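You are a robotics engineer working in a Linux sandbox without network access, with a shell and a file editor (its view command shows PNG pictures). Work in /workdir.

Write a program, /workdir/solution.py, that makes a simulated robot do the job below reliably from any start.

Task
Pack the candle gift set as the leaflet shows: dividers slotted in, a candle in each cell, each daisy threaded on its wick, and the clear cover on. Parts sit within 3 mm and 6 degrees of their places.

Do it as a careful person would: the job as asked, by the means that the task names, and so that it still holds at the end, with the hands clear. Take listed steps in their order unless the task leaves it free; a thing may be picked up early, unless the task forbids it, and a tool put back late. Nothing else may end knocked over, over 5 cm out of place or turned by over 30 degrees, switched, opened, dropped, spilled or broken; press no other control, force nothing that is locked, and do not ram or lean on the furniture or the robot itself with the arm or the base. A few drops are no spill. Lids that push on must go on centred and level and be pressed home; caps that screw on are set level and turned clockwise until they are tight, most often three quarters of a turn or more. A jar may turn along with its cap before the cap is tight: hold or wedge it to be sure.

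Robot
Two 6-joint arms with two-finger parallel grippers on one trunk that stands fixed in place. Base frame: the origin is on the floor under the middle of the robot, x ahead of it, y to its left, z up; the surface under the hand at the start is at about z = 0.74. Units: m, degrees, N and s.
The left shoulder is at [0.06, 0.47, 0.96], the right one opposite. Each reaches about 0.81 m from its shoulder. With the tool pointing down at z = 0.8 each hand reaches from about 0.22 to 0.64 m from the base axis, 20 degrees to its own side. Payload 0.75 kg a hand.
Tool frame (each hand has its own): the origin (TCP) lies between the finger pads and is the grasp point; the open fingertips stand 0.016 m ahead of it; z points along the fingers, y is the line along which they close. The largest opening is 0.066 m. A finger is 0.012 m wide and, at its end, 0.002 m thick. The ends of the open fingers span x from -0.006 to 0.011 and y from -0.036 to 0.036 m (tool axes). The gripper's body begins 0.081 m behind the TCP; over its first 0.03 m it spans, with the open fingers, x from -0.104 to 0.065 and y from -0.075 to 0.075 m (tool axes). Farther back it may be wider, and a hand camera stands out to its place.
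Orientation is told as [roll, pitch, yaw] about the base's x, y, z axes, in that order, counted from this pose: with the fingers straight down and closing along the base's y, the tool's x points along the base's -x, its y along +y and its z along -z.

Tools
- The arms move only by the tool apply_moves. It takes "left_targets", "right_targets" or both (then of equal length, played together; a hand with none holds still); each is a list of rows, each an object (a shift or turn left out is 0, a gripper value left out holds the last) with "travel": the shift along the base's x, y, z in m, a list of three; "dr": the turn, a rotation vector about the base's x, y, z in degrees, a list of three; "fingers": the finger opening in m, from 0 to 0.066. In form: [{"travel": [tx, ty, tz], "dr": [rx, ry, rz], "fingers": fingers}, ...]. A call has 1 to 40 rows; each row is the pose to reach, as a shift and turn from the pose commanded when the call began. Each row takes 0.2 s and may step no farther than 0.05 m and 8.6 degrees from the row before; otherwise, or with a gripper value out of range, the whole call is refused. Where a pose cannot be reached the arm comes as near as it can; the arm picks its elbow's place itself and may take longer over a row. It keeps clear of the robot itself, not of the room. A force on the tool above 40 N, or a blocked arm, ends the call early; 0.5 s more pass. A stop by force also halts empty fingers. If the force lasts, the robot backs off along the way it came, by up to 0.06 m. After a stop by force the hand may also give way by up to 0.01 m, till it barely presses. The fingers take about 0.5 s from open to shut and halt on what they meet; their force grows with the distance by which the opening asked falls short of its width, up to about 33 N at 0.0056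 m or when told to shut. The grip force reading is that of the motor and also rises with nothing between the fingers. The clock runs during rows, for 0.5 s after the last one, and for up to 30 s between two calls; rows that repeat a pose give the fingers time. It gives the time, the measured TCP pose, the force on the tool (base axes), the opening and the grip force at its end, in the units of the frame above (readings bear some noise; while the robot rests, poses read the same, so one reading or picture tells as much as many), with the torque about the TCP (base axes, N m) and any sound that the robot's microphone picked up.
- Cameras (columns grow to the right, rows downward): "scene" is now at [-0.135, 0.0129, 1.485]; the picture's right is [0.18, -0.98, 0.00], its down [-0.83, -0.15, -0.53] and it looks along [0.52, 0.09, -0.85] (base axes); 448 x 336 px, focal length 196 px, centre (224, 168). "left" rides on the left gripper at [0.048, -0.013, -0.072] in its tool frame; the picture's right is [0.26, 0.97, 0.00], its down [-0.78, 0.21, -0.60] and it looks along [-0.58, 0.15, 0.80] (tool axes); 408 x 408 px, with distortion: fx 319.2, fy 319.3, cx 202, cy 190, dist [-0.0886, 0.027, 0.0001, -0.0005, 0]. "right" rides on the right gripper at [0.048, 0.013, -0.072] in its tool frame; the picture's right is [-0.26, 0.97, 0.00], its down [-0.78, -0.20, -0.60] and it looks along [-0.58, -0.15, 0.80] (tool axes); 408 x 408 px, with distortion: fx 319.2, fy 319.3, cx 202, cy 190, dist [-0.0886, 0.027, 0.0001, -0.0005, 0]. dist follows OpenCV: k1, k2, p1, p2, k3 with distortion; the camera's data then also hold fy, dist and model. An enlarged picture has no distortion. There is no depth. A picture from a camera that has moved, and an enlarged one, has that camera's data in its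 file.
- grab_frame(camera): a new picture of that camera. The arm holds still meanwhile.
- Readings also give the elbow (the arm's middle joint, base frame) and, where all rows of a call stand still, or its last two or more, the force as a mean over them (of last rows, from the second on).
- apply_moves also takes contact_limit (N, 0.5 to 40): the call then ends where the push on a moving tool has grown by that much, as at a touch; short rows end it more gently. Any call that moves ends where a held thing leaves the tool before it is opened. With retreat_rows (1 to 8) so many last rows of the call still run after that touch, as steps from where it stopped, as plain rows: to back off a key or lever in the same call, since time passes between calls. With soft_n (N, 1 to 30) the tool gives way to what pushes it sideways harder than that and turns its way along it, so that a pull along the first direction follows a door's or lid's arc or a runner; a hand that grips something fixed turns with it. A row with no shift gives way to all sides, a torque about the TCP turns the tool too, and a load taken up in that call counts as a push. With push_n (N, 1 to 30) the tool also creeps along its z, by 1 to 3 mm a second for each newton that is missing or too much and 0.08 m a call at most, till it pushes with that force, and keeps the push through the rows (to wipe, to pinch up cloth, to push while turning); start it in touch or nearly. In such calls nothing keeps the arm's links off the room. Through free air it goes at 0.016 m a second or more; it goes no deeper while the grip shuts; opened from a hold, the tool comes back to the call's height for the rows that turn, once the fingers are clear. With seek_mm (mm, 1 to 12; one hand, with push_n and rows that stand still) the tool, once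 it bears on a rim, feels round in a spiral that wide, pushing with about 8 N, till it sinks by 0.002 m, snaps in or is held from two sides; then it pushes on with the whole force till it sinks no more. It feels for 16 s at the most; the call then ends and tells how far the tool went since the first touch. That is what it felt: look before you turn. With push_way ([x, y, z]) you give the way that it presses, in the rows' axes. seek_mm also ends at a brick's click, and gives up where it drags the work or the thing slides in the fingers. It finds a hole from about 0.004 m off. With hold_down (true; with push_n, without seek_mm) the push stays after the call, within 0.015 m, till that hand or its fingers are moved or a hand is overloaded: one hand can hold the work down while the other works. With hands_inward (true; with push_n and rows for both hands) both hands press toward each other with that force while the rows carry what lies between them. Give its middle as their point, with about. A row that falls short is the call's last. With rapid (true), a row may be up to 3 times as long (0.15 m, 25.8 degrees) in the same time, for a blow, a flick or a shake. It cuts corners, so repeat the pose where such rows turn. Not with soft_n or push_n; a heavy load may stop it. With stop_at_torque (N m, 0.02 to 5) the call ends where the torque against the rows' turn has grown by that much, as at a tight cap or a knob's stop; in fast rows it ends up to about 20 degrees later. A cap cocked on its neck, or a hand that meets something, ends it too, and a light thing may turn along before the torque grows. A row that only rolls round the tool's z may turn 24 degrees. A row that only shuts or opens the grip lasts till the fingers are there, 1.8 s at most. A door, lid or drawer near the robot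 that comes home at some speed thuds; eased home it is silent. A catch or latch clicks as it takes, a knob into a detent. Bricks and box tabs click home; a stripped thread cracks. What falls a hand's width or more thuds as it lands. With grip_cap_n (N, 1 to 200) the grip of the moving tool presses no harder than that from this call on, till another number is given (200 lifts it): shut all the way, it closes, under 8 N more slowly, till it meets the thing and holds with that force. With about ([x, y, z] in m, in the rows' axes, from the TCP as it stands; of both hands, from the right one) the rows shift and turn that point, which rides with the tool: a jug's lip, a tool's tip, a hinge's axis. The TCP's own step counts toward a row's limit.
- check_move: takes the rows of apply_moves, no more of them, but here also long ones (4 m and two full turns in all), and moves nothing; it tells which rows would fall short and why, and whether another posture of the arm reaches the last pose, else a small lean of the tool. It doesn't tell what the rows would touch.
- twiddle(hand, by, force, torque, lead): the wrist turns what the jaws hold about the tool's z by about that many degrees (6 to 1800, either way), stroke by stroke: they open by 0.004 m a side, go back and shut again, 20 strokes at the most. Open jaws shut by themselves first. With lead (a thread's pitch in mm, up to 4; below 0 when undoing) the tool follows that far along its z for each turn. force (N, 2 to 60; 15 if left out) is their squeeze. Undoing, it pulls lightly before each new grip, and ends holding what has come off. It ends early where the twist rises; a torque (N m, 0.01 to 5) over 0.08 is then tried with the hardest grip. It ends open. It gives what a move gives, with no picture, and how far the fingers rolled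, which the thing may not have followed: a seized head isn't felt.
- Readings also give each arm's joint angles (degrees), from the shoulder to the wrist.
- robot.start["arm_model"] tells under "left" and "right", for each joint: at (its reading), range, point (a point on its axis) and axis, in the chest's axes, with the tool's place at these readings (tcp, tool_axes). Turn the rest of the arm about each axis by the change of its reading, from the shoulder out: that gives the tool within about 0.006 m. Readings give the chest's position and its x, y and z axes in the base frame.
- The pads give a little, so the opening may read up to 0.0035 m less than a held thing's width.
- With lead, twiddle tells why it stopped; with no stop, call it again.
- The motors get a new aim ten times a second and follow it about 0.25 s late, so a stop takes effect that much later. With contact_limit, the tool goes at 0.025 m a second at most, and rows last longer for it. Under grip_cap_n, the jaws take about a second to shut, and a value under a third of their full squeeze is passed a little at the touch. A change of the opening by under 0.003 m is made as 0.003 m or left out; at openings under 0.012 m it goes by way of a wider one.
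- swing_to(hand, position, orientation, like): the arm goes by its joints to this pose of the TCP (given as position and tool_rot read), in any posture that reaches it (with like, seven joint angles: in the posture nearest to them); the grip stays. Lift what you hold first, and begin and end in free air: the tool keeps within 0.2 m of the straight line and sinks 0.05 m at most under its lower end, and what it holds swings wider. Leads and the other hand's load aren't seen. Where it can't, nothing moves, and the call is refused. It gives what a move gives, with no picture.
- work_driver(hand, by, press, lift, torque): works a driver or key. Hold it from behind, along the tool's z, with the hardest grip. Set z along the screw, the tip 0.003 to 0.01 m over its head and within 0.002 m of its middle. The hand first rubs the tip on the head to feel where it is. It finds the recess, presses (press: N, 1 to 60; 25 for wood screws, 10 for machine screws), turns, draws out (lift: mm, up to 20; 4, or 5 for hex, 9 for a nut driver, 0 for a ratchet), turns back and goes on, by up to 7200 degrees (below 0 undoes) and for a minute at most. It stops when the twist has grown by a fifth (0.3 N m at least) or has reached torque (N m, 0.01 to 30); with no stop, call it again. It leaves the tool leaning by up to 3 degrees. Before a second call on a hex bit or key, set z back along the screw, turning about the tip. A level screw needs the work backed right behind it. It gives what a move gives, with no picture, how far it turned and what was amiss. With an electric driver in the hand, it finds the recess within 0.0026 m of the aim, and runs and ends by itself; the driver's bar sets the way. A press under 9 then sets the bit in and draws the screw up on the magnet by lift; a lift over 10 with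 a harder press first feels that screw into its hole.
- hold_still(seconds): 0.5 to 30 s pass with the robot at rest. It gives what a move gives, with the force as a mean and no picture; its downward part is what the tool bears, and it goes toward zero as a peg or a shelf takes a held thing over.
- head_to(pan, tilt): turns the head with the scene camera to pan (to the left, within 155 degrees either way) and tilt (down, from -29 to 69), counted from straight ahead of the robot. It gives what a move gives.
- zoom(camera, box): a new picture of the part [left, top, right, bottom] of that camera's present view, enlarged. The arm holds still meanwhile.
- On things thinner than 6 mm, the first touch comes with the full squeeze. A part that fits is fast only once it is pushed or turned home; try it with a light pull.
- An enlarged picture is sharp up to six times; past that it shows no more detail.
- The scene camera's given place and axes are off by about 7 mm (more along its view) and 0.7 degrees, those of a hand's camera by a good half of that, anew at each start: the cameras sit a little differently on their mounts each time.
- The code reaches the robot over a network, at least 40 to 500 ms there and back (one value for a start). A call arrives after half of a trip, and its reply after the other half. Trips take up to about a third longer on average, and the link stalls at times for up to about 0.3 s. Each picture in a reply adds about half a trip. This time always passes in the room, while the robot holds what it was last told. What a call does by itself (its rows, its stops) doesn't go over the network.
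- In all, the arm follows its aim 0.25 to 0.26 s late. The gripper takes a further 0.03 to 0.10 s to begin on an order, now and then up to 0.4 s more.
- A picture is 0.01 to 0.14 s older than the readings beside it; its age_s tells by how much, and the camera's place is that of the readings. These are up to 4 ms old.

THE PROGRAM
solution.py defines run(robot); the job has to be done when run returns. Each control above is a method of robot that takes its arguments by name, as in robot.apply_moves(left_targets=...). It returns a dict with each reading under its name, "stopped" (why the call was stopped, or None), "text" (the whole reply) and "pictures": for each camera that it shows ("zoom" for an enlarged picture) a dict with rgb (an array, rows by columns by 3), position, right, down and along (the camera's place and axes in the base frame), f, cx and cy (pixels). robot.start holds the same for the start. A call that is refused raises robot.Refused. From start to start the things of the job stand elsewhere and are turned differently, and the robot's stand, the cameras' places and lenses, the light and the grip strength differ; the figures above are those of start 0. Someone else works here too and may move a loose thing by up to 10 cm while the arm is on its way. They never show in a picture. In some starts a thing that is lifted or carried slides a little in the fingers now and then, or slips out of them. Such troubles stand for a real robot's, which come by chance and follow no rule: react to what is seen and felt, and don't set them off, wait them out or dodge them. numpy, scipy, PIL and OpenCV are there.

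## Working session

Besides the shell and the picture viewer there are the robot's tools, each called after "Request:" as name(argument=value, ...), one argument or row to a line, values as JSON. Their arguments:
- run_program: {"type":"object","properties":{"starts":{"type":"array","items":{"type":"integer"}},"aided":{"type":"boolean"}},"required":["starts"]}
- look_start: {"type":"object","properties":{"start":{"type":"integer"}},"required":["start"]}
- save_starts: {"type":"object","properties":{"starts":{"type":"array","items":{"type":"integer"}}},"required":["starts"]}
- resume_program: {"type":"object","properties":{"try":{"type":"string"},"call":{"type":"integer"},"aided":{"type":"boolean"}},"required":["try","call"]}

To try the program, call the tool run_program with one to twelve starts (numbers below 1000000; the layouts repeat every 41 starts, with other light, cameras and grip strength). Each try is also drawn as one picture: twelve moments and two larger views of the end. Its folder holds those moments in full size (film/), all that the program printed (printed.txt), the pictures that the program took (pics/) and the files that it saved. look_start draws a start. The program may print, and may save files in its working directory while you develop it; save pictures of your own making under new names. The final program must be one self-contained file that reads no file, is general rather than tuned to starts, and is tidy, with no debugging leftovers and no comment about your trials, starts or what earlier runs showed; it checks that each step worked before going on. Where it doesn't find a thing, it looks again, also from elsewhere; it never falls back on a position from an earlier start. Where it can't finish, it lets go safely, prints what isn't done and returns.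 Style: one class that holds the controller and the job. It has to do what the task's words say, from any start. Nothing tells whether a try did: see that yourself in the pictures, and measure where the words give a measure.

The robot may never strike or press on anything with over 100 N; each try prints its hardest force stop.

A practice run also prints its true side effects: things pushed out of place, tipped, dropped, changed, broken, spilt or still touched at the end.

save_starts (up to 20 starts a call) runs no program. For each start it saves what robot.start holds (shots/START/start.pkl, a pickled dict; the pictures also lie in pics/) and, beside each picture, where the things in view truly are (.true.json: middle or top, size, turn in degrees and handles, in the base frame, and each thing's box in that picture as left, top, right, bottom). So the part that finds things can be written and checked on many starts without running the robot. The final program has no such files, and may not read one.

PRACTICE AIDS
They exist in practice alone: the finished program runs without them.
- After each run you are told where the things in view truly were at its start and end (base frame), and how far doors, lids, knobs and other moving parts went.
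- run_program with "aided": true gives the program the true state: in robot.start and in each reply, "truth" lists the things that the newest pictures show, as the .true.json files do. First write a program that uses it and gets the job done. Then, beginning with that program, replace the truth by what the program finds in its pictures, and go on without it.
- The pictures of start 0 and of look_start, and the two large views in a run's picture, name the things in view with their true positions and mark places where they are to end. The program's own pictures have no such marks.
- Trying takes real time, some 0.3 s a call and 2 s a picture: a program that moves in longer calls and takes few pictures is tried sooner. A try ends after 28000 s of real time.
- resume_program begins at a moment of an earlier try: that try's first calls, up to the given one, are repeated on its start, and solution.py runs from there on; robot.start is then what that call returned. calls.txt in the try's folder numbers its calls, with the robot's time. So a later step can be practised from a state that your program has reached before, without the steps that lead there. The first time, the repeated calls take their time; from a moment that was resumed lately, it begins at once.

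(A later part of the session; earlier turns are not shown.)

```bash
cd /workdir && cat src/d_room.py src/e_motion.py
```

```text
# ---------------------------------------------------------------------------- room to move

def spaced(half, gap):
    return np.linspace(-half, half, int(2 * half / gap) + 2)


def frame_points(half_x, half_y, heights, gap):
    return np.vstack([lattice((-half_x, half_x), spaced(half_y, gap), heights),
                      lattice(spaced(half_x, gap), (-half_y, half_y), heights)])


def grasps(points, leans, bearing=90):
    """Poses, in a thing's frame, of a tool that has its fingertips at one of some points."""
    return [pose(point - leaning(bearing, lean) @ (0.002 + 0.006 * np.sin(np.radians(lean)), 0, TIP), leaning(bearing, lean))
            for point, lean in product(np.array(points, float), leans)]


ROUND = np.arange(0, 360, 30)
LEANS = (0, 8, 15, 22, 28, 35, -10, -20)
# For each kind of thing: points on its surface; the middle and radius of what is looked at; its grasps and the
# turns that leave it the same; the opening to come with, those that hold it, the one that frees it, and the force;
# the heights above its place at which it is looked at, lined up and let go, and the tolerance of the lining up.
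KINDS = {
    "long divider": Bag(
        cloud=lattice((-0.0015, 0.0015), spaced(0.123, 0.008), (0, CARD)), middle=CARD / 2 * UP, radius=None,
        grasps=grasps([(0, 0.022, 0.022)], LEANS), spins=(0, 180),
        opening=0.02, widths=(0.0007, 0.005), loose=0.012, force=200,
        hover=0.04, gate=0.027, release=0.011, tolerance=0.0005),
    "short divider": Bag(
        cloud=lattice((-0.0015, 0.0015), spaced(0.061, 0.008), (0, CARD)), middle=CARD / 2 * UP, radius=None,
        grasps=grasps([(0, -0.03, 0.022), (0, 0.024, 0.022)], LEANS), spins=(0, 180),
        opening=0.02, widths=(0.0007, 0.005), loose=0.012, force=200,
        hover=0.05, gate=0.037, release=0.014, tolerance=0.0005),
    "candle": Bag(
        cloud=np.vstack([circle(0.013, 0, ROUND[::2]), circle(0.0195, 0.021, ROUND), circle(0.021, 0.04, ROUND),
                         circle(0.0227, 0.055, ROUND), WICK * UP]), middle=0.045 * UP, radius=0.04,
        grasps=grasps([0.038 * UP], LEANS + (45, 60, 75, 90, 110)), spins=range(0, 360, 15),
        opening=0.06, widths=(0.034, 0.048), loose=0.051, force=200,
        hover=0.045, gate=0.007, release=0.0, tolerance=0.001),
    "daisy": Bag(
        cloud=np.vstack([circle(0.013, 0, ROUND), circle(0.0135, 0.007, ROUND), 0.009 * UP]), middle=0.008 * UP,
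        radius=0.022, grasps=grasps([0.001 * UP], LEANS + (-30,)), spins=range(0, 360, 15),
        opening=0.038, widths=(0.02, 0.031), loose=0.032, force=15,
        hover=0.04, gate=0.025, release=0.008, tolerance=0.0005),
    "cover": Bag(
        cloud=np.vstack([frame_points(0.069, 0.131, (0, 0.04, LID), 0.015), lattice(0, spaced(0.038, 0.015), 0.101),
                         lattice(spaced(0.05, 0.025), spaced(0.11, 0.025), LID)]), middle=LID * UP, radius=None,
        grasps=grasps([0.085 * UP], LEANS), spins=(0, 180),
        opening=0.05, widths=(0.014, 0.026), loose=0.032, force=200,
        hover=0.085, gate=0.028, release=-0.003, tolerance=0.001),
}
TRAY_POINTS = frame_points(0.0645, 0.1265, WALL, 0.008)
STAND_POINTS = np.vstack([lattice((low[0], high[0]), (low[1], high[1]), high[2]) for low, high, _ in stand_boxes()])
LEAFLET = carry(pose((0.125, 0, TABLE - BOARD), turn((0, 29, 0))), lattice(0, spaced(0.28, 0.025), 0.15 + spaced(0.15, 0.025)))


def lying(bearing, tilt=80, spin=0):
    """The pose of a candle that has fallen toward a compass bearing, with its middle over the origin."""
    axes = turn((0, 0, bearing)) @ turn((0, tilt, 0)) @ turn((0, 0, spin))
    return pose(0.0123 * np.sin(np.radians(tilt)) * UP - 0.035 * axes[:, 2] * (1, 1, 0), axes)


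# What the table is searched for, in this order: a kind of thing, the colours to try, the poses in which it may
# rest, the step of the search, the match that earns a closer look, and the share of its edges that has to agree.
SEARCHES = [
    ("cover", ["ribbon"], [level(0, 0, 0, yaw) for yaw in range(0, 180, 10)], 0.008, 0.3, 0.4),
    ("candle", ["ivory", "lilac"], [level(0, 0, 0, yaw) for yaw in (0, 30)], 0.0025, 0.18, 0.6),
    ("daisy", ["pink", "orange"], [level(0, 0, 0)], 0.002, 0.3, 0.6),
    ("candle", ["ivory"], [lying(bearing, 80, 3 * bearing) for bearing in range(0, 360, 10)]
     + [lying(bearing, tilt, 3 * bearing) for bearing in range(-40, 50, 10) for tilt in (45, 62)], 0.0025, 0.3, 0.5),
]


def matching(place, thing):
    """A place, turned to lie nearest to a thing in a way that leaves the thing the same."""
    spins = KINDS[thing.kind].spins
    if len(spins) > 2:
        return untwisted(place, thing.pose)
    return max((twisted(place, spin) for spin in spins), key=lambda each: each[:3, 0] @ thing.pose[:3, 0])


def clearance(tool, opening, points, load=None, graze=0.0):
    """The least room round the gripper and the thing that it carries; the fingertips may go `graze` lower."""
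    tips = carry(tool, lattice((-0.003, 0.007), (-opening / 2, opening / 2), TIP))
    lowest = min(tips[:, 2].min() + graze, carry(tool, HULL)[:, 2].min())
    gaps = [gripper_gap(carry(inv(tool), points), opening).min(), lowest - BOARD]
    if load:
        cloud, place = KINDS[load.kind].cloud, tool @ load.in_hand
        local = carry(inv(place), points)
        outside = np.maximum(np.maximum(cloud.min(0) - local, local - cloud.max(0)), 0)
        gaps += [norm(outside, axis=1).min(), carry(place, cloud)[:, 2].min() - BOARD]
    return min(gaps)


def raised(arm, tool, height):
    """The tool lifted to a height, and drawn toward the shoulder as far as its reach demands."""
    tool = shifted(tool, max(height - tool[2, 3], 0) * UP)
    wrist = wrist_of(arm, tool)[0]
    excess = norm(wrist[:2]) - np.sqrt((REACH - 0.006) ** 2 - wrist[2] ** 2)
    return shifted(tool, -max(excess, 0) * unit(wrist * (1, 1, 0)))


def best_pose(arm, tools, opening, points, rise, strict=True):
    """Of some tool poses, the one with most room and the easiest posture from which the arm can also rise.

    A strict choice leaves something to spare, as a thing never sits in the fingers quite as planned.
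    """
    rated, (spare, least) = [], (0.008, 0.0) if strict else (0.001, -0.003)
    for tool in tools:
        wrist, roll = wrist_of(arm, shifted(tool, rise * UP))
        if norm(wrist) < REACH - spare:
            aside = abs(unit(np.cross(UP, wrist)) @ tool[:3, 2])
            room = min(clearance(tool, opening, points, graze=0.02), 0.008)
            failures = sum(norm((tool - failure) * (1, 1, 1, 15)) < 0.5 for failure in arm.failures)
            rated.append(Bag(tool=tool, room=room, merit=room - 1.5e-5 * abs(roll) - 0.004 * aside - 0.002 * failures))
    for option in sorted(rated, key=lambda option: -option.merit):
        if option.room > least and all(workable(arm, joints_for(arm, shifted(option.tool, up * UP))) for up in (0, rise)):
            return option
    return None


MOVES, TRIES = 70, 6    # the most moves of things in all, and the most failures on the way to one place

# The leaflet: the cells from the far right to the near left, with each one's candle and daisy.
CELLS = [(1, -3, "lilac", None), (-1, -3, "ivory", "orange"), (1, -1, "ivory", "pink"), (-1, -1, "ivory", "teal"),
         (1, 1, "ivory", "teal"), (-1, 1, "ivory", "pink"), (1, 3, "ivory", "orange"), (-1, 3, "lilac", None)]


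def list_goals():
    """What is to go where in the tray, in the leaflet's order."""
    def goal(kind, colour, place, base=None):
        return Bag(kind=kind, colour=colour, place=place, base=base, thing=None, tries=0)

    dividers = [goal("short divider" if k else "long divider", "card", slot) for k, slot in enumerate(SLOTS)]
    candles = [goal("candle", wax, level(x * PITCH / 2, y * PITCH / 2, FLOOR)) for x, y, wax, _ in CELLS]
    daisies = [goal("daisy", cell[3], shifted(base.place, WAX * UP), base) for cell, base in zip(CELLS, candles) if cell[3]]
    return dividers + candles + daisies + [goal("cover", "ribbon", level(0, 0, FLOOR))]


# ---------------------------------------------------------------------------- the job

class CandlePacker:
    """Controls the two arms and the cameras, and packs the set with them."""

    def __init__(self, robot):
        self.robot = robot
        self.left, self.right = self.arms = [make_arm(robot.start, hand) for hand in ("left", "right")]
        for arm in self.arms:
            self.read(arm, robot.start)
        self.head, self.head_error = None, np.eye(4)
        self.board = self.tray = None
        self.things, self.goals, self.moves = [], list_goals(), 0

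    # ------------------------------------------------------------------------ moving

    def read(self, arm, reply):
        arm.joints = np.array(reply[arm.hand + "_joint angles"])[JOINTS]
        arm.opening = reply[arm.hand + "_opening"]
        self.note(arm, read_pose(reply, arm.hand))

    def note(self, arm, reading):
        joints = inverse(arm, reading, arm.joints)
        arm.joints = arm.joints if joints is None else joints
        arm.tool = true_tool(arm, arm.joints)
        if arm.held:
            arm.held.pose = arm.tool @ arm.held.in_hand

    def send(self, arm, commands, fingers=None, **options):
        """Play commanded poses, and tell whether the arm got through them."""
        poses = [arm.command]
        for command in commands:
            step = step_between(poses[-1], command)
            parts = int(max(norm(step[:3]) / 0.048, norm(step[3:]) / 8.3)) + 1
            poses += [stepped(poses[-1], step * (k + 1) / parts) for k in range(parts)]
        grip = {} if fingers is None else {"fingers": float(fingers)}
        for first in range(1, len(poses), 40):
            part = np.array(poses[first:first + 40])
            turns = Rotation.from_matrix(part[:, :3, :3] @ arm.command[:3, :3].T).as_rotvec(degrees=True)
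            rows = [dict(travel=shift.tolist(), dr=spin.tolist(), **grip)
                    for shift, spin in zip(part[:, :3, 3] - arm.command[:3, 3], turns)]
            reply = self.robot.apply_moves(**{arm.hand + "_targets": rows}, **options)
            self.read(arm, reply)
            arm.command = part[-1]
            if reply["stopped"] or "out of reach" in reply["text"]:
                self.swing(arm, forward(arm, arm.joints + motor_lead(arm, arm.joints, 0))[0])
                return False
        return True

    def swing(self, arm, command):
        """Go to a pose by the joints. This makes the commanded pose known, as it isn't after a move cut short."""
        angles = Rotation.from_matrix(command[:3, :3] @ DOWN).as_euler("xyz", degrees=True)
        arm.command = command
        for _ in range(3):
            reply = self.robot.swing_to(hand=arm.hand, position=command[:3, 3].tolist(), orientation=angles.tolist(),
                                        like=np.insert(arm.joints, 2, 0).tolist())
            self.read(arm, reply)
            if not reply["stopped"]:
                return

    def follow(self, arm, legs, pace=0.045, fingers=None):
        """Run through lists of postures, easing into each one's end and leading the soft joints."""
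        commands = []
        for leg in legs:
            tools = [forward(arm, joints)[0] for joints in leg]
            steps = np.array([step_between(a, b) for a, b in zip(tools, tools[1:])])
            effort = np.r_[0, np.cumsum(np.maximum(norm(steps[:, :3], axis=1) / pace, norm(steps[:, 3:], axis=1) / 8))]
            speeds = np.r_[0.35, np.ones(max(int(effort[-1]), 1)), 0.5, 0.15]
            share = np.r_[0, np.cumsum(speeds)] / speeds.sum()
            postures = np.stack([np.interp(share * effort[-1], effort, column) for column in leg.T], 1)
            ways = np.tanh(np.diff(postures, axis=0) / np.diff(share)[:, None] / 0.08)
            commands += [forward(arm, q + motor_lead(arm, q, way))[0] for q, way in zip(postures[1:], ways)]
        return self.send(arm, commands, fingers)

    def straight(self, arm, tool, pace=0.02, fingers=None):
        leg = line(arm, arm.joints, tool)
        return leg is not None and self.follow(arm, [leg], pace, fingers)

    def approach(self, arm, tool, point, tolerance):
        """Come down to a pose so that a point of the tool arrives within a tolerance of its place.

        The joints stick in small moves, so a miss is mended by a new run-up that is aimed off by part of it.
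        """
        out = unit((tool[:3, 3] - arm.shoulder) * (1, 1, 0))
        across, aim, miss = np.cross(UP, out), shifted(tool, 0.0006 * (out + UP)), np.ones(3)
        for lap in range(8):
            if lap and abs(miss @ across) < tolerance:
                goal, run_up = shifted(aim, (arm.tool - aim)[:3, 3] @ across * across), 0.016 * UP
            else:
                goal, run_up = aim, 0.016 * UP + 0.003 * across
            high = line(arm, arm.joints, shifted(goal, run_up))
            low = None if high is None else line(arm, high[-1], goal)
            if low is None or not self.follow(arm, [high, low], 0.02):
                return False
            miss = carry(tool, point) - carry(arm.tool, point)
            self.trace("miss", np.array([out, across, UP]) @ miss, tool[:3, :3] @ step_between(tool, arm.tool)[3:])
            if max(abs(miss @ out), abs(miss @ across)) < tolerance * (1 + 0.1 * lap):
                return True
            aim = shifted(aim, miss / (1.5 + lap))
        return False

    def sink(self, arm, depth, pace=0.006):
        """Go on straight down from an approach, with the first joint's motor left slack."""
        wrists = [carry(tool, (0, 0, -WRIST)) - arm.shoulder for tool in (arm.command, forward(arm, arm.joints)[0])]
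        across = unit(np.cross(UP, wrists[1]))
        start = shifted(arm.command, -(wrists[0] @ across) * across)
        return self.send(arm, [shifted(start, -fall * UP) for fall in np.linspace(0, depth, int(depth / pace) + 2)[1:]])

    def grip(self, arm, opening, **options):
        self.send(arm, [arm.command] * 2, opening, **options)

    def rest_pose(self, arm):
        """Out of the way, with the hand's camera looking across the board."""
        return pose((0.33, arm.shoulder[1], 1.1), turn((0, 0, -74 * np.sign(arm.shoulder[1]))) @ DOWN)

    def other(self, arm):
        return self.right if arm is self.left else self.left

    def obstacles(self, *spared):
        loose = [thing for thing in self.things if not any(thing is other for other in spared)]
        return np.vstack([carry(self.board, STAND_POINTS), carry(self.board, LEAFLET), carry(self.tray, TRAY_POINTS)]
                         + [carry(thing.pose, KINDS[thing.kind].cloud) for thing in loose])

    def travel(self, arm, tool, fingers=None):
        """Go to a pose through free air, passing as high as the things on the way demand."""
        points, opening = self.obstacles(arm.held), max(arm.opening, fingers or 0)
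        goal, routes = joints_for(arm, tool), []
        for height in np.arange(min(arm.tool[2, 3], tool[2, 3]), 1.12, 0.02) if goal is not None else ():
            rise, fall = (line(arm, joints, raised(arm, end, height)) for joints, end in ((arm.joints, arm.tool), (goal, tool)))
            if rise is None or fall is None:
                continue
            cross = np.linspace(rise[-1], fall[-1], int(np.abs(rise[-1] - fall[-1]).max() / 2) + 2)
            room = min(clearance(true_tool(arm, joints), opening, points, arm.held) for joints in cross)
            routes.append((room, [leg for leg in (rise, cross, fall[::-1]) if np.ptp(leg, axis=0).max() > 0.5]))
            if room > 0.018:
                break
        if not routes:
            return False
        return self.follow(arm, max(routes, key=lambda route: route[0])[1] or [np.array([arm.joints, goal])], fingers=fingers)

    def park(self, arm):
        for _ in range(2):
            if norm((arm.tool - self.rest_pose(arm))[:3, 3]) > 0.05:
                self.travel(arm, self.rest_pose(arm), None if arm.held else WIDE)
                self.swing(arm, arm.command)

    # ------------------------------------------------------------------------ looking

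    def picture(self, camera, view, middle, radius):
        """The camera's whole picture, or the part of its view within a radius of a point."""
        size = np.array(view.free.shape[::-1], float)
        scale = np.clip(2 * radius / pixel_size(view, middle) / size[0], 1 / 6, 1) if radius else 1
        if scale > 0.85:
            return self.robot.grab_frame(camera=camera)["pictures"][camera]
        corner = np.clip(project(view, middle) - scale * size / 2, 0, (1 - scale) * size)
        return self.robot.zoom(camera=camera, box=np.r_[corner, corner + scale * size].tolist())["pictures"]["zoom"]

    def look(self, arm, middle=None, radius=None):
        arm.lens.pose = arm.tool @ arm.mount
        picture = self.picture(arm.hand, arm.lens, middle, radius)
        self.note(arm, camera_pose(picture) @ inv(arm.stated_mount))
        view = make_view(picture, arm.tool @ arm.mount)
        hide_fingers(view, arm.tool, arm.opening)
        return view

    def overlook(self, middle=None, radius=None):
        picture = self.picture("scene", self.head, middle, radius)
        return make_view(picture, self.head_error @ camera_pose(picture))

    def aim(self, arm, middle, axes, distance, room=0.02):
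        """A pose with these axes from which the hand's camera sees a point, farther off if need be."""
        points, inward = self.obstacles(arm.held), unit((arm.shoulder - middle) * (1, 1, 0))
        for back, aside in sorted(product(np.arange(0, 0.16, 0.02), repeat=2), key=lambda more: more[0] + 1.5 * more[1]):
            camera = middle - (distance + back) * axes @ unit(np.array([-0.5, 0, 0.87])) + aside * inward
            tool = pose(camera - axes @ arm.mount[:3, 3], axes)
            if (aside < 0.4 * (distance + back) and norm(wrist_of(arm, tool)[0]) < REACH
                    and clearance(tool, WIDE, points) > room and workable(arm, joints_for(arm, tool))):
                return tool
        return None

    # ------------------------------------------------------------------------ getting ready

    def find_board(self):
        """Find the board with the tray and the dividers on it, and correct the head camera's pose by it."""
        self.robot.head_to(pan=6, tilt=48)
        picture = self.robot.grab_frame(camera="scene")["pictures"]["scene"]
        self.head = make_view(picture, camera_pose(picture))
        middle, shifts = level(0.48, 0.12, BOARD), lattice(spaced(0.15, 0.005), spaced(0.35, 0.005), 0)
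        model, spread = box_model(tray_boxes() + board_boxes(range(4)), TABLE_TOP), np.array([0.012] * 3 + [0.8, 0.8, 1.5])
        scores = sweep(self.overlook(middle[:3, 3], 0.6), model, middle, shifts, 0.004, 500)
        for _ in range(4):
            place = shifted(middle, shifts[scores.argmax()])
            scores[norm(shifts - shifts[scores.argmax()], axis=1) < 0.03] = -1
            views = [self.overlook(carry(place, (-0.06, 0, 0)), radius) for radius in (0.45, 0.23)]
            found = fit(views, model, hunt(views[:1], model, place, spread, (0.012, 0.006, 0.003, 0.002)), spread,
                        (0.006, 0.004, 0.003, 0.002), place)
            self.trace("board", views[0], model, place, found)
            if found.share > 0.5:
                self.board = self.tray = level(*found.pose[:2, 3], BOARD)
                self.head_error = self.board @ inv(found.pose)
                self.head.pose = self.head_error @ self.head.pose
                return
        raise RuntimeError("the work board was not found")

    def learn_camera(self, arm):
        """Find how the hand's camera sits, by the fingers that it sees."""
        view, model = self.look(arm), finger_model(arm.opening)
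        view.pose, view.free = arm.stated_mount, np.ones_like(view.free)
        spread = np.array([0.003] * 3 + [0.4] * 3)
        found = fit([view], model, hunt([view], model, np.eye(4), spread, (0.003, 0.0015, 0.0007)), spread,
                    (0.0015, 0.0007, 0.0005), np.eye(4), grain=0)
        if found.share > 0.6:
            arm.mount = inv(found.pose) @ arm.stated_mount
        return found.share > 0.6

    def learn_arm(self, arm):
        """Look at the board from many sides and find how the arm differs from its readings."""
        model, sightings = box_model(tray_boxes() + board_boxes(range(4)), TABLE_TOP), []
        toward = np.sign(arm.shoulder[1])
        for x, y, swing, lean, roll, distance in STUDIES:
            middle = carry(self.board, (x, y if toward > 0 else -0.13 - 0.5 * y, 0))
            tool = self.aim(arm, middle, leaning(heading(middle - arm.shoulder) + swing * toward, lean, roll * toward), distance, 0.045)
            if tool is None or not self.travel(arm, tool):
                continue
            if not sightings:
                self.learn_camera(arm)
            view = self.look(arm)
            spread = seen_slopes(arm, arm.joints, self.board)[1] @ arm.spread
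            spread = np.linalg.cholesky(spread @ spread.T + np.diag(np.square([0.001] * 3 + [0.25] * 3)))
            found = fit([view], model, hunt([view], model, self.board, spread, (0.008, 0.004, 0.002, 0.001, 0.0007)),
                        spread, (0.003, 0.0015, 0.001), self.board)
            if found.share > 0.45:
                sightings.append(Bag(joints=arm.joints, seen=inv(view.pose) @ found.pose, sharpness=found.sharpness))
                calibrate(arm, sightings, self.board)
                arm.tool = true_tool(arm, arm.joints)
            self.trace("study", arm, view, model, found, sightings)
        if len(sightings) < 4:
            raise RuntimeError(f"the {arm.hand} hand's camera could not find the board")
```

```bash
cd /workdir && cat src/f_find.py
```

```text
    # ------------------------------------------------------------------------ finding things

    def ground(self, points):
        """The height of the tray's floor, the board or the table; it slopes where a thing rests on the board's edge."""
        beyond = np.maximum(np.abs(carry(inv(self.board), points)[..., :2] + (0.06, 0)) - (0.159, 0.399), 0)
        within = (np.abs(carry(inv(self.tray), points)[..., :2]) < (PITCH, 2 * PITCH)).all(-1)
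        return np.interp(norm(beyond, axis=-1), (0, 0.0125), (BOARD, TABLE)) + FLOOR * within

    def slope(self, point):
        rise = np.subtract(*(self.ground(point + way * np.eye(3)) for way in (0.001, -0.001))) / 0.002
        return turn(np.degrees(np.arctan(np.cross(rise, UP))))

    def place_of(self, goal):
        return stepped(goal.base.thing.pose, (0, 0, WAX, 0, 0, 0)) if goal.base else self.tray @ goal.place

    def packed(self, thing):
        return any(goal.thing is thing for goal in self.goals)

    def near(self, place, kind, reach):
        """The things of a kind whose middles lie within reach of where one at this place would have it."""
        return [thing for thing in self.things
                if thing.kind == kind and norm(carry(thing.pose - place, KINDS[kind].middle)) < reach]

    def lacking(self, kind, colour=None):
        """How many things of a kind, or of a kind and colour, are not accounted for."""
        wanted, known = ([each for each in group if each.kind == kind and colour in (None, each.colour)]
                         for group in (self.goals, self.things))
        return len(wanted) - len(known)

    def masked(self, view):
        """The view without what the things hide; slotted dividers count as tray, and the cover is clear."""
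        view = copied(view)
        for thing in self.things:
            if not (thing.colour == "card" and self.packed(thing)):
                for solid in ribbon_prisms() if thing.kind == "cover" else [KINDS[thing.kind].cloud]:
                    hide_points(view, carry(thing.pose, solid.reshape(-1, 3)))
        return view

    def model(self, thing, packed=False):
        return screened(model_of(thing.kind, thing.colour, packed), fitted_tray(self.slots()), self.tray)

    def locate(self, views, thing, doubt, least=0.45, shown=0.2):
        """Find a resting thing within about `doubt` of where it was thought to be.

        A share `least` of its edges that nothing hides has to agree, and a share `shown` of all.
        """
        kind, model = KINDS[thing.kind], self.model(thing, self.ground(thing.pose[:3, 3]) > BOARD)
        middle, tilt = carry(thing.pose, kind.middle), 0.2
        if thing.kind == "cover":
            tilt = 2.5
        elif tilt_of(thing.pose) > 3 or np.ptp(self.ground(middle + circle(0.005, 0, ROUND))) > 0:
            tilt = 1500 * doubt
        spread = leeway(thing.pose, kind.middle, (doubt, doubt, doubt * 0.8 if tilt > 1 else 0.0008),
                        (tilt, tilt, 300 * doubt + tilt), 20 * (thing.kind == "candle"))
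        found = find(views, model, thing.pose, spread, min(doubt, 0.004))
        for view in views: self.trace("locate", view, model, thing.pose, found, thing.kind, thing.colour, view is not views[0])
        if found.share < least or found.count <= shown * len(model(views[0], found.pose)[0]):
            return False
        thing.pose = found.pose
        return True

    def watch(self, arm):
        """Views of an arm's work from the head and from the resting hand, each set right by the tray."""
        middle, views = carry(self.tray, 0.04 * UP), []
        for view in self.overlook(middle, 0.17), self.look(self.other(arm), (middle + arm.tool[:3, 3]) / 2, 0.13):
            hide_arms(view)
            for doubt in (0.01, 0.002):
                found = find([self.masked(view)], self.tray_edges(), self.tray, doubt * np.repeat((1, 70), 3), doubt / 2 + 0.002)
                view.pose = self.tray @ inv(found.pose) @ view.pose
            self.trace("watch", view, found.share)
            views += [view] * (found.share > 0.5)
        return views

    def locate_held(self, arm, views):
        """Find how the held thing sits in the fingers, even if it has slid in them."""
        thing = arm.held
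        start, pivot = thing.pose, carry(inv(thing.in_hand), (0.002, 0, 0.01))
        model, fits = self.model(thing), []
        for doubt in (0.0015, 0.005):
            spread = leeway(start, pivot, (doubt, 0.0003, doubt), (200 * doubt, 1200 * doubt, 200 * doubt),
                            10 * (thing.kind == "candle"), arm.tool[:3, :3])
            fits.append(find(views, model, start, spread, 0.002 + 0.2 * doubt))
        found = fits[1] if fits[1].share > fits[0].share + 0.08 else fits[0]
        for view in views: self.trace("held" + "w" * (found is fits[1]), view, model, start, found, thing.kind, thing.colour, view is not views[0])
        if found.share > 0.4:
            thing.pose, thing.in_hand = found.pose, inv(arm.tool) @ found.pose
        return found.share > 0.4

    def slots(self):
        return tuple(k for k, goal in enumerate(self.goals[:4]) if goal.thing)

    def tray_edges(self):
        return tray_model(self.slots())

    def locate_tray(self, view, doubt=0.002):
        """Find the tray, and move what is packed along with it."""
        start = level(*self.tray[:2, 3], BOARD, heading(self.tray[:, 0]))
        pivot = np.clip(carry(inv(start), view.pose[:3, 3] + 0.12 * view.pose[:3, 2]), -0.1, 0.1) * (doubt < 0.01)
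        spread = leeway(start, pivot, (doubt, doubt, 0.0008), (0.2, 0.2, 300 * doubt))
        view = self.masked(view) if doubt < 0.01 else view
        found = find([view], self.tray_edges(), start, spread, max(doubt / 4, 0.003))
        self.trace("tray", view, self.tray_edges(), start, found)
        if found.share < 0.45 or found.count < 25:
            return False
        for thing in filter(self.packed, self.things):
            thing.pose = found.pose @ inv(self.tray) @ thing.pose
        self.tray = found.pose
        return True

    def sweep_table(self, views, kind, models, rests, step):
        """Spots on the table, the view that shows each one best, and how well a thing matches in each resting pose."""
        grid = lattice(np.arange(-0.28, 0.2, step), np.arange(-0.62, 0.62, step), 0)
        spots = carry(self.board, grid[(grid[:, 0] < 0.15) | (np.abs(grid[:, 1]) > 0.28)])
        spots[:, 2] = self.ground(spots)
        middles = spots + carry(rests[0], KINDS[kind].middle)[2] * UP
        owners = np.argmin([off_centre(view, middles) for view in views], axis=0)
        scores, fallen = np.zeros((len(rests), len(spots))), tilt_of(rests[0]) > 10
        for k, view in enumerate(map(self.masked, views)):
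            if fallen:
                hide_edges(view, box_model(board_boxes(()), TABLE_TOP), self.board)
                hide_edges(view, self.tray_edges(), self.tray)
            busy = cv2.GaussianBlur(norm(view.grain, axis=2) * view.free, (0, 0), 0.015 / pixel_size(view, self.board[:3, 3]))
            own = (owners == k) & (sample(busy, project(view, middles)) > (0.22 if fallen else 0.1))
            for model, (r, rest) in product(models, enumerate(rests)) if own.any() else ():
                centre = spots[own].mean(0)
                scores[r, own] = np.maximum(scores[r, own], sweep(view, model, shifted(rest, centre), spots[own] - centre, step / 2))
        return spots, owners, scores

    def search(self, views, kind, colours, rests, step, match, least):
        """Add the missing things of a kind that the views show in one of some resting poses."""
        spots, owners, scores = self.sweep_table(views, kind, [model_of(kind, colour) for colour in colours], rests, step)
        misses = 0
        while misses < 15 and scores.max() > match and self.lacking(kind):
            r, k = np.unravel_index(scores.argmax(), scores.shape)
            view, place = self.masked(views[owners[k]]), shifted(rests[r], spots[k])
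            thing = Bag(kind=kind, colour=colours[0], pose=place)
            if kind == "daisy":
                thing.pose, thing.colour = pose(spots[k], self.slope(spots[k])), colour_seen(view, kind, place)
            self.trace("try", kind, scores.max().round(2), grid_of(self.board, spots[k]), tilt_of(place))
            taken = self.locate([view], thing, step, least, 0.75 * least)
            if taken and kind != "cover":
                thing.colour = colour_seen(view, kind, thing.pose)
            if taken and self.lacking(kind, thing.colour):
                self.things.append(thing)
            alike = taken | (np.array(rests)[:, :3, 2] @ place[:3, 2] > 0.9)
            scores[np.ix_(alike, norm(spots - spots[k], axis=1) < (0.02 if taken else 3 * step))] = 0
            misses += not taken

    def search_all(self, views):
        views = [copied(view) for view in views]
        for view in views:
            hide_points(view, carry(self.board, LEAFLET[LEAFLET[:, 2] > 0.03]))
        for entry in SEARCHES:
            if self.lacking(entry[0]):
                self.search(views, *entry)

    def find_tray(self):
        """Find the tray from the head, with the arms out of the way, and give the view of it."""
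        for arm in self.arms:
            self.park(arm)
        for _ in range(3):
            view = self.overlook(carry(self.tray, 0.03 * UP), 0.18)
            if self.locate_tray(view, 0.003):
                return view
            self.locate_tray(self.overlook(self.tray[:3, 3], 0.32), 0.05)
        raise RuntimeError("the tray was not found")

    def misplacement(self, goal, thing, views):
        """How far from its place a thing is found to sit; infinite if it isn't seen there."""
        before, place, views = thing.pose, matching(self.place_of(goal), thing), [copied(view) for view in views]
        for view, daisy in product(views, self.things):
            if (thing.kind, daisy.kind) == ("candle", "daisy"):
                hide_points(view, carry(daisy.pose, KINDS["daisy"].cloud))
        thing.pose = place
        if not self.locate(views, thing, 0.002):
            thing.pose = before
            return np.inf
        return norm((thing.pose - place)[:3, 3] * (1, 1, 0.7))

    def inspect(self, view):
        """Keep the packed things that are still seen; those that seem to have shifted no longer count as packed."""
        kept = []
        for goal in self.goals:
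            if goal.thing:
                checked = goal.kind == "candle" or goal.base and goal.base.thing
                miss = self.misplacement(goal, goal.thing, [view]) if checked else 0
                kept += [goal.thing] if np.isfinite(miss) else []
                if miss > 0.0028:
                    self.trace("inspect", goal.kind, goal.colour, round(miss * 1e3, 1))
                    goal.thing = None
        return kept

    def survey(self):
        """Check what is packed, and find the rest: where it was, anywhere on the table, or with the hands' cameras."""
        view = self.find_tray()
        known = self.things + [Bag(kind=goal.kind, colour="card", pose=self.board @ stand) for goal, stand in zip(self.goals, STANDS)]
        self.things = self.inspect(view)
        middles = carry(self.board, lattice((-0.14, 0.04), spaced(0.435, 0.3), 0.02))
        for arm in (None, *self.arms):
            if len(self.things) == len(self.goals):
                break
            views = [self.look(arm, middle, 0.2) if arm else self.overlook(middle, 0.2) for middle in middles]
            for thing in sorted(known, key=lambda thing: thing.pose[0, 3]):
                if self.lacking(thing.kind, thing.colour) and not self.near(thing.pose, thing.kind, 0.01):
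                    view = self.masked(min(views, key=lambda view: off_centre(view, thing.pose[:3, 3])))
                    self.things += [thing] * self.locate([view], thing, 0.002, 0.55, 0.3)
            self.search_all(views)
        self.trace("surveyed")
```

```bash
cd /workdir && cat src/g_job.py; cat dev/base.py dev/full.py dev/go_on.py; cat build.py
```

```text
    # ------------------------------------------------------------------------ picking up

    def put_pose(self, arm, thing, grasp, end, strict=True):
        kind = KINDS[thing.kind]
        tools = [twisted(shifted(end, max(kind.release, 0) * UP), spin) @ grasp for spin in kind.spins]
        return best_pose(arm, tools, kind.loose, self.obstacles(thing), kind.hover, strict)

    def plan(self, arms, thing, start, end):
        """The best arm and grasp to take a thing from one pose to another; flat grasps are for fallen things."""
        kind, points, plans = KINDS[thing.kind], self.obstacles(thing), []
        for arm, grasp in product(arms, kind.grasps):
            put = (tilt_of(grasp) > 130 or tilt_of(start) > 10) and self.put_pose(arm, thing, grasp, end)
            pick = put and best_pose(arm, [twisted(start, spin) @ grasp for spin in kind.spins], kind.opening, points, 0.045)
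            if pick:
                plans.append(Bag(arm=arm, thing=thing, grasp=inv(start) @ pick.tool, end=end, tools=[pick.tool, put.tool],
                                 merit=pick.merit + put.merit - 4e-5 * (180 - tilt_of(grasp))))
        return max(plans, key=lambda plan: plan.merit, default=None)

    def free_spots(self, thing, arms):
        """Free places on the board that the arms reach, the best first and well apart."""
        spots = carry(self.board, lattice(np.arange(-0.195, 0.07, 0.015), np.arange(-0.375, 0.38, 0.015), 0))
        room = norm(spots[:, None, :2] - self.obstacles(thing)[:, :2], axis=2).min(1)
        ranges = np.array([norm(spots - arm.shoulder, axis=1) for arm in arms])
        merit = np.minimum(room, 0.045) - 0.3 * np.abs(ranges - np.clip(ranges, 0.5, 0.6)).sum(0) - 0.01 * ranges.max(0)
        chosen = []
        for k in np.argsort(-merit):
            if room[k] > 0.028 and self.ground(spots[k]) == BOARD and all(norm(spots[k] - spot) > 0.03 for spot in chosen):
                chosen.append(spots[k])
        return [pose(spot) for spot in chosen[:8]]

    def relay(self, thing, end):
        """A plan to set a thing down within reach of its place, or else upright, or else so that it can be stood up."""
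        fetchers = sorted(self.arms, key=lambda arm: norm(thing.pose[:3, 3] - arm.shoulder))
        placer = min(self.arms, key=lambda arm: norm(end[:3, 3] - arm.shoulder))
        for fetcher in fetchers if thing.kind in ("candle", "daisy") else ():
            for spot in self.free_spots(thing, (fetcher, placer)):
                plan = self.plan([fetcher], thing, thing.pose, spot)
                if plan and self.plan([placer], thing, spot, end):
                    return plan
            spots = self.free_spots(thing, [fetcher]) if tilt_of(thing.pose) > 10 else []
            for spot in spots:
                if plan := self.plan([fetcher], thing, thing.pose, spot):
                    return plan
            for spot, swing in product(spots[:3], (0, 30, -30, 60, -60)) if thing.kind == "candle" else ():
                rest = shifted(lying(heading(fetcher.shoulder - spot[:3, 3]) + swing), spot[:3, 3])
                plan = self.plan([fetcher], thing, thing.pose, rest)
                if plan and self.plan([fetcher], thing, rest, spot):
                    return plan
        return None

    def holds(self, arm):
        """Whether the hand still holds its thing; one that has slipped out is forgotten."""
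        if arm.held and not KINDS[arm.held.kind].widths[0] < arm.opening < KINDS[arm.held.kind].widths[1]:
            self.trace("LOST", arm, arm.tool)
            arm.held = None
        return arm.held is not None

    def withdraw(self, arm, opening):
        self.grip(arm, opening)
        self.straight(arm, shifted(arm.tool, 0.02 * UP))
        self.straight(arm, raised(arm, stepped(arm.tool, (0, 0, -0.03, 0, 0, 0)), 0), fingers=WIDE)

    def size_up(self, plan):
        """Look at a thing from just short of the grasp; gives the plan for it as it truly lies, or None."""
        arm, thing, kind = plan.arm, plan.thing, KINDS[plan.thing.kind]
        self.park(self.other(arm))
        for _ in range(3):
            before, middle = thing.pose, carry(thing.pose, kind.middle)
            if not (plan and self.travel(arm, raised(arm, stepped(before @ plan.grasp, (0, 0, -0.05, 0, 0, 0)), 0), WIDE)):
                break
            if not (self.locate([self.look(arm, middle, kind.radius)], thing, 0.005) or self.locate([self.look(arm)], thing, 0.015)):
                break
            thing.pose = untwisted(thing.pose, before) if len(kind.spins) > 2 else thing.pose
            if norm(carry(thing.pose, kind.middle) - middle) < 0.006 and norm(step_between(before, thing.pose)[3:]) < 8:
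                return plan
            plan = self.plan([arm], thing, thing.pose, plan.end)
        return None

    def pick(self, plan):
        """Take a thing and lift it."""
        arm, thing, kind = plan.arm, plan.thing, KINDS[plan.thing.kind]
        tool = thing.pose @ plan.grasp
        arrived = self.straight(arm, tool, 0.012, kind.opening) and norm((arm.tool - tool)[:3, 3]) < 0.007
        self.trace("at grasp", arm, tool)
        if arrived:
            self.grip(arm, 0, grip_cap_n=kind.force)
            self.trace("gripped", arm, tool)
            thing.in_hand, thing.source, arm.held = inv(arm.tool) @ thing.pose, thing.pose, thing
            thing.in_hand[1, 3] -= carry(thing.in_hand, plan.grasp[:3, 3])[1]
        if not self.holds(arm):
            self.withdraw(arm, kind.opening)
            return False
        self.straight(arm, shifted(arm.tool, 0.03 * UP))
        self.trace("lifted", arm, shifted(tool, 0.03 * UP))
        return self.holds(arm)

    # ------------------------------------------------------------------------ putting down

    def sight(self, arm, end, goal):
        """Bring the held thing over its place, and look at both."""
        thing, kind = arm.held, KINDS[arm.held.kind]
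        put = self.put_pose(arm, thing, inv(thing.in_hand), end, False)
        if put is None:
            return False
        hover = shifted(put.tool, kind.hover * UP)
        if goal and goal.base:      # the wick has to show beside the daisy
            hover = raised(arm, shifted(put.tool, end[:3, 3] - carry(put.tool, (0.018, 0, 0.068))), 0)
        if not (self.travel(arm, hover) and self.holds(arm)):
            return False
        self.trace("hover", arm, hover)
        view = self.look(arm)
        if goal is None:
            self.locate_held(arm, [view])
            return True
        if not goal.base:
            seen = self.locate_tray(view) or thing.kind == "cover"      # the cover dims what lies under it
            return seen and self.locate_held(arm, [view] + self.side_views(arm, goal))
        if not self.locate_held(arm, [view]):
            return False
        self.locate_tray(view)
        return self.misplacement(goal.base, goal.base.thing, [view]) < 0.006

    def side_views(self, arm, goal):
        """The hand's own camera sees too little of a divider or of the cover."""
        return self.watch(arm) if goal and goal.colour in ("card", "ribbon") else []

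    def line_up(self, arm, end, goal):
        """Hold the thing just above its place, and look whether it is truly there."""
        thing, kind = arm.held, KINDS[arm.held.kind]
        tolerance = kind.tolerance if goal or thing.colour == "card" else 0.003
        for _ in range(4):
            gate = shifted(matching(end, thing), kind.gate * UP)
            if not (self.approach(arm, gate @ inv(thing.in_hand), thing.in_hand[:3, 3], tolerance) and self.holds(arm)):
                return False
            self.trace("gate", arm, gate @ inv(thing.in_hand))
            self.locate_held(arm, [self.look(arm)] + self.side_views(arm, goal))
            miss = step_between(gate, thing.pose)
            self.trace("lined", (miss * [1e3, 1e3, 1e3, 1, 1, 1]).round(1))
            if np.abs(miss[:2]).max() < tolerance + 0.0007 and norm(miss[3:5]) < 2.5:
                return True
        return False

    def deliver(self, arm, end, goal=None):
        """Put the held thing in its goal, or down on the board, and tell whether it was let go."""
        thing, kind = arm.held, KINDS[arm.held.kind]
        if not self.sight(arm, end, goal):
            return False
        end, release = (self.place_of(goal), kind.release) if goal else (end, min(kind.release, 0))
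        if not self.line_up(arm, end, goal):
            return False
        self.sink(arm, (thing.pose - end)[2, 3] - release)
        if not self.holds(arm):
            return False
        self.trace("sunk", arm, shifted(arm.tool, (end - thing.pose)[:3, 3]))
        if views := self.side_views(arm, goal):
            self.locate_held(arm, [self.look(arm)] + views)
        proud = (carry(thing.pose, kind.cloud) - carry(matching(end, thing), kind.cloud))[:, 2].max()
        self.trace("seated", (step_between(matching(end, thing), thing.pose) * [1e3, 1e3, 1e3, 1, 1, 1]).round(1))
        if proud > max(release, 0) + 0.0045:
            self.straight(arm, shifted(arm.tool, kind.hover * UP))
            return False
        arm.held = None
        self.withdraw(arm, kind.loose)
        return True

    def put_back(self, arm):
        """Set the held thing down where it was taken from: by sight, or else by the arm's readings alone."""
        if self.holds(arm) and not self.deliver(arm, arm.held.source) and self.holds(arm):
            thing, kind = arm.held, KINDS[arm.held.kind]
            tool = thing.source @ inv(thing.in_hand)
            self.travel(arm, shifted(tool, 0.03 * UP))
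            self.straight(arm, tool, 0.008)
            arm.held = None
            self.withdraw(arm, kind.loose)

    def confirm(self, arm, goal, thing):
        """Look at a thing in its place, and count it as packed if it sits well there."""
        view = self.look(arm)
        self.locate_tray(view)
        if goal.base:
            thing.pose = matching(self.place_of(goal), thing)
            self.misplacement(goal.base, goal.base.thing, [view])
        miss = self.misplacement(goal, thing, [view] + self.side_views(arm, goal))
        self.trace("confirm", round(miss * 1e3, 1), (step_between(matching(self.place_of(goal), thing), thing.pose) * [1e3, 1e3, 1e3, 1, 1, 1]).round(1))
        if miss < (0.0019 if goal.kind == "candle" and goal.tries < 2 else 0.0025):
            goal.thing = thing
        return goal.thing is thing

    # ------------------------------------------------------------------------ the whole job

    def choose(self, goal):
        """A plan that takes a thing to a goal or to a spot from which it can get there, or that clears the place."""
        end = self.place_of(goal)
        things = [thing for thing in self.near(end, goal.kind, 0.04) if not self.packed(thing)] or [
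            thing for thing in self.things if (thing.kind, thing.colour) == (goal.kind, goal.colour) and not self.packed(thing)]
        things.sort(key=lambda thing: (tilt_of(thing.pose) > 10, norm((thing.pose - end)[:3, 3])))
        shift = goal.tries // 2 % max(len(things), 1)
        for thing in things[shift:] + things[:shift]:
            if plan := thing.colour == goal.colour and self.plan(self.arms, thing, thing.pose, end):
                return plan, True
            if plan := self.relay(thing, end):
                return plan, False
        return None, False

    def carry_out(self, plan, goal):
        """Take a thing to its goal or, without one, to the plan's spot, and tell whether that worked."""
        arm, thing = plan.arm, plan.thing
        self.trace("plan", thing.kind, thing.colour, arm.hand, "direct" if goal else "relay", grid_of(self.board, thing.pose[:3, 3]), round(tilt_of(thing.pose)))
        if not (plan := self.size_up(plan)):
            return False
        if goal and norm((thing.pose - plan.end)[:3, 3]) < 0.004 and self.confirm(arm, goal, thing):
            return True
        if not self.pick(plan):
            return False
        for attempt in range(4):
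            if self.deliver(arm, self.place_of(goal) if goal else plan.end, goal):
                return not goal or self.confirm(arm, goal, thing)
            if not self.holds(arm):
                return False
            if attempt == 1:
                self.find_tray()
        self.put_back(arm)
        return False

    def pack(self, kinds):
        """Bring all things of some kinds to their places, in the leaflet's order."""
        self.survey()
        while goals := [goal for goal in self.goals if goal.kind in kinds and not goal.thing]:
            goal = min((goal for goal in goals if goal.kind == goals[0].kind), key=lambda goal: goal.tries)
            self.moves += 1
            if goal.tries >= TRIES or self.moves > MOVES:
                raise RuntimeError(f"a {goal.kind} could not be brought to its place")
            self.trace("move")
            plan, direct = self.choose(goal)
            if not (plan and self.carry_out(plan, goal if direct else None)):
                self.trace("FAILED", goal.kind, goal.colour, goal.tries)
                goal.tries += 1
                if plan:
                    plan.arm.failures += plan.tools
                self.survey()

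    def run(self):
        try:
            for arm in self.arms:
                self.swing(arm, self.rest_pose(arm))
            self.find_board()
            for arm in self.arms:
                self.learn_arm(arm)
                self.park(arm)
            for stage in range(2, len(KINDS) + 1):
                self.pack(list(KINDS)[:stage])
        except (RuntimeError, self.robot.Refused) as trouble:
            print("Stopped:", trouble)
        for arm in self.arms if self.board is not None else ():
            self.put_back(arm)
            self.park(arm)
        undone = [f"{goal.colour} {goal.kind}" for goal in self.goals if not goal.thing]
        print("Not packed: " + ", ".join(undone)[:60] if undone else "The gift set is packed.")


def run(robot):
    CandlePacker(robot).run()
import pickle,time
LOG=open('log.txt','w')
def say(*a,**k): print(*a,file=LOG,flush=True)
np.set_printoptions(precision=2,suppress=True,linewidth=220)
MM=np.array([1e3,1e3,1e3,1,1,1])
STATE=None
class Spy:
    def __init__(s,robot):
        s.r=robot;s.start=robot.start;s.Refused=robot.Refused;s.calls=0;s.last=None;s.pic=None;s.truth=robot.start.get('truth');s.t=0
    def __getattr__(s,name):
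        f=getattr(s.r,name)
        def call(**k):
            r=f(**k);s.calls+=1;s.last=r;s.t=r.get('time_s',s.t)
            if r.get('pictures'): s.pic=list(r['pictures'].values())[-1]
            if r.get('truth'): s.truth=r['truth']
            if 'out of reach' in r.get('text',''): say('   SHORT call',s.calls,[l[:260] for l in r['text'].splitlines() if 'out of reach' in l])
            if r.get('stopped'): say('   STOP call',s.calls,r['stopped'],'|',[(k,v) for k,v in r.items() if 'opening' in k or 'sound' in k or 'grip' in k])
            return r
        return call
class Dev(CandlePacker):
    n=0;tag=''
    def __init__(s,robot):
        if STATE:
            import zlib,base64
            s.__dict__.update(pickle.loads(zlib.decompress(base64.b64decode(STATE))));s.robot=Spy(robot);s.robot.calls=s.__dict__.get('call',0)
        else: super().__init__(Spy(robot))
    def checkpoint(s):
        s.call=s.robot.calls
        for v in [s.head]+[a.lens for a in s.arms]: v.rgb=v.tone=v.slopes=v.grain=None;v.free=v.free.astype(np.uint8)
        pickle.dump({k:v for k,v in s.__dict__.items() if k!='robot'},open(f'state{s.call:04d}.pk','wb'))
    def keep(s,view,arm=None):
        d=dict(picture=s.robot.pic,pose=view.pose,free=view.free.astype(bool),truth=s.robot.truth,call=s.robot.calls,board=s.board,tray=s.tray,tag=s.tag)
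        if arm: d.update(tool=arm.tool,joints=arm.joints,opening=arm.opening,mount=arm.mount,hand=arm.hand)
        view.name=f'{s.n:03d}';pickle.dump(d,open(f'v{s.n:03d}_{arm.hand if arm else "scene"}{s.tag}.pkl','wb'));s.n+=1;return view
    def look(s,arm,*a,**k): return s.keep(super().look(arm,*a,**k),arm)
    def overlook(s,*a,**k): return s.keep(super().overlook(*a,**k))
    quiet=False
    def survey(s):
        s.quiet=True;t=time.process_time();super().survey();s.quiet=False;say('  survey cpu %.0f'%(time.process_time()-t))
    def trace(s,what,*a):
        if what=='try' and s.quiet: s.tried=a;return
        if what=='move': s.checkpoint();say('--- c%d t%.0f'%(s.robot.calls,s.robot.t))
        elif what=='surveyed':
            say(' surveyed t%.0f'%s.robot.t,*['%s.%s%s%s'%(t.kind[:2],t.colour[:2],tuple(grid_of(s.board,t.pose[:3,3])[:2].astype(int).tolist()),'T%d'%tilt_of(t.pose) if tilt_of(t.pose)>5 else '') for t in s.things if not s.packed(t)],'lack',s.lacking('candle'),s.lacking('daisy'),s.lacking('cover'))
        elif what=='watch':
            if a[1]<.7: say('  watch',a[0].name,a[1])
        elif what=='study':
            arm,view,model,found,sightings=a
            if VERBOSE>1: say(view.name,arm.hand,step_between(s.board,found.pose)*MM,'share %.2f'%found.share,found.count,np.array([x.strain for x in sightings]).round(),flush=True)
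        elif what=='miss': say('     miss',a[0]*1e3,a[1],flush=True)
        elif isinstance(a[0],Bag) and hasattr(a[0],'hand'):
            arm,tool=a;w=arm.hand+'_';l=s.robot.last
            say(f'  c{s.robot.calls} t{s.robot.t:.0f} {arm.hand} {what}',(arm.tool-tool)[:3,3]*1e3,tool[:3,:3]@step_between(tool,arm.tool)[3:],'lean %.0f'%(180-tilt_of(tool)),'open %.1f'%(arm.opening*1e3),l.get(w+'grip_force'),l.get(w+'wrist_force'),flush=True)
        elif isinstance(a[0],Bag) and hasattr(a[0],'rgb'):
            view,model,start,found=a[:4]
            if not (len(a)>6 and a[6]) and not (s.quiet and what=='locate'): say(f'  v{view.name} {what} %.2f'%found.share,found.count,(found.pose-start)[:3,3]*1e3,start[:3,:3]@step_between(start,found.pose)[3:],flush=True)
            s.m=getattr(s,'m',0)+1;pickle.dump(dict(what=what,view=view.name,start=start,found=found.pose,share=found.share,free=np.packbits(view.free>0.5),more=a[4:],tried=getattr(s,'tried',0)),open(f'g{s.m:03d}_v{view.name}_{what}.pkl','wb'));cv2.imwrite(f'f{s.m:03d}_v{view.name}_{what}.jpg',draw(view,model,found.pose),[cv2.IMWRITE_JPEG_QUALITY,92])
        else: say(' ',what,*a,flush=True)
VERBOSE=1
def draw(v,model,T):
    im=(v.rgb*(0.7+0.3*v.free[...,None])).astype(np.uint8)
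    p,px,n,ch=usable_edges(v,model,T)
    if len(p):
        off=edge_offsets(v,px,n,ch,max(2,0.0004/pixel_size(v,T[:3,3])))
        for a,o in zip(px,off): cv2.circle(im,(int(a[0]*16),int(a[1]*16)),12,(0,255,0) if abs(o)<max(.7,.00024/pixel_size(v,T[:3,3])) else (255,0,0),-1,cv2.LINE_AA,4)
    return np.ascontiguousarray((im[::-1,::-1] if len(im)==408 else im)[...,::-1])
KIND=lambda n:'candle' if 'candle' in n else 'daisy' if 'daisy' in n else 'cover' if 'cover' in n else n
def grid_of(board,p): return (carry(inv(board),p)*1e3).round()

def final_truth(s):
    if not s.robot.start.get('truth'): return
    T={};s.look(s.left);s.look(s.right)
    for y in (-.07,.07):
        s.overlook(carry(s.tray,(0,y,.04)),.09)
        for t in s.robot.truth or []: T[(t['name'],tuple(t['centre']))]=t
    pickle.dump(list(T.values()),open('final.pk','wb'))
def run(robot):
    s=Dev(robot);t=time.process_time()
    try: s.run()
    except Exception:
        import traceback;say(traceback.format_exc());print(traceback.format_exc()[-600:])
    say('END t%.0f'%s.robot.t);print('t%.0f cpu %.0f'%(s.robot.t,time.process_time()-t),'tries',[g.tries for g in s.goals]);final_truth(s)
def run(robot):
    s=Dev(robot);s.n=s.m=500
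    s.moves=getattr(s,'moves',0)
    for a in s.arms: a.failures=getattr(a,'failures',[]);s.swing(a,a.command)
    if globals().get('RESET'):
        for g in s.goals: g.tries=0
    try:
        first=list(KINDS).index([g for g in s.goals if not g.thing][0].kind)
        for stage in range(first+1,len(KINDS)+1): s.pack(list(KINDS)[:stage])
    except Exception:
        import traceback;say(traceback.format_exc());print(traceback.format_exc()[-600:])
    for arm in s.arms: s.park(arm)
    say('END t%.0f'%s.robot.t);print('t%.0f'%s.robot.t,'tries',[g.tries for g in s.goals]);final_truth(s)
import sys,glob,pickle,zlib,base64
# build.py [dev files...] [state.pk] -> solution.py
text=''.join(open(f).read() for f in sorted(glob.glob('/workdir/src/*.py')))
for f in sys.argv[1:]:
    if f.endswith('.pk'):
        d=pickle.load(open(f,'rb'))
        for v in [d['head']]+[a.lens for a in d['arms']]: v.rgb=v.tone=None
        text+='\nSTATE=%r\n'%base64.b64encode(zlib.compress(pickle.dumps(d)))
    else: text+='\n\n'+open(f).read()
open('/workdir/solution.py','w').write(text)
compile(text,'solution.py','exec'); print(len(text.splitlines()),'lines')
```

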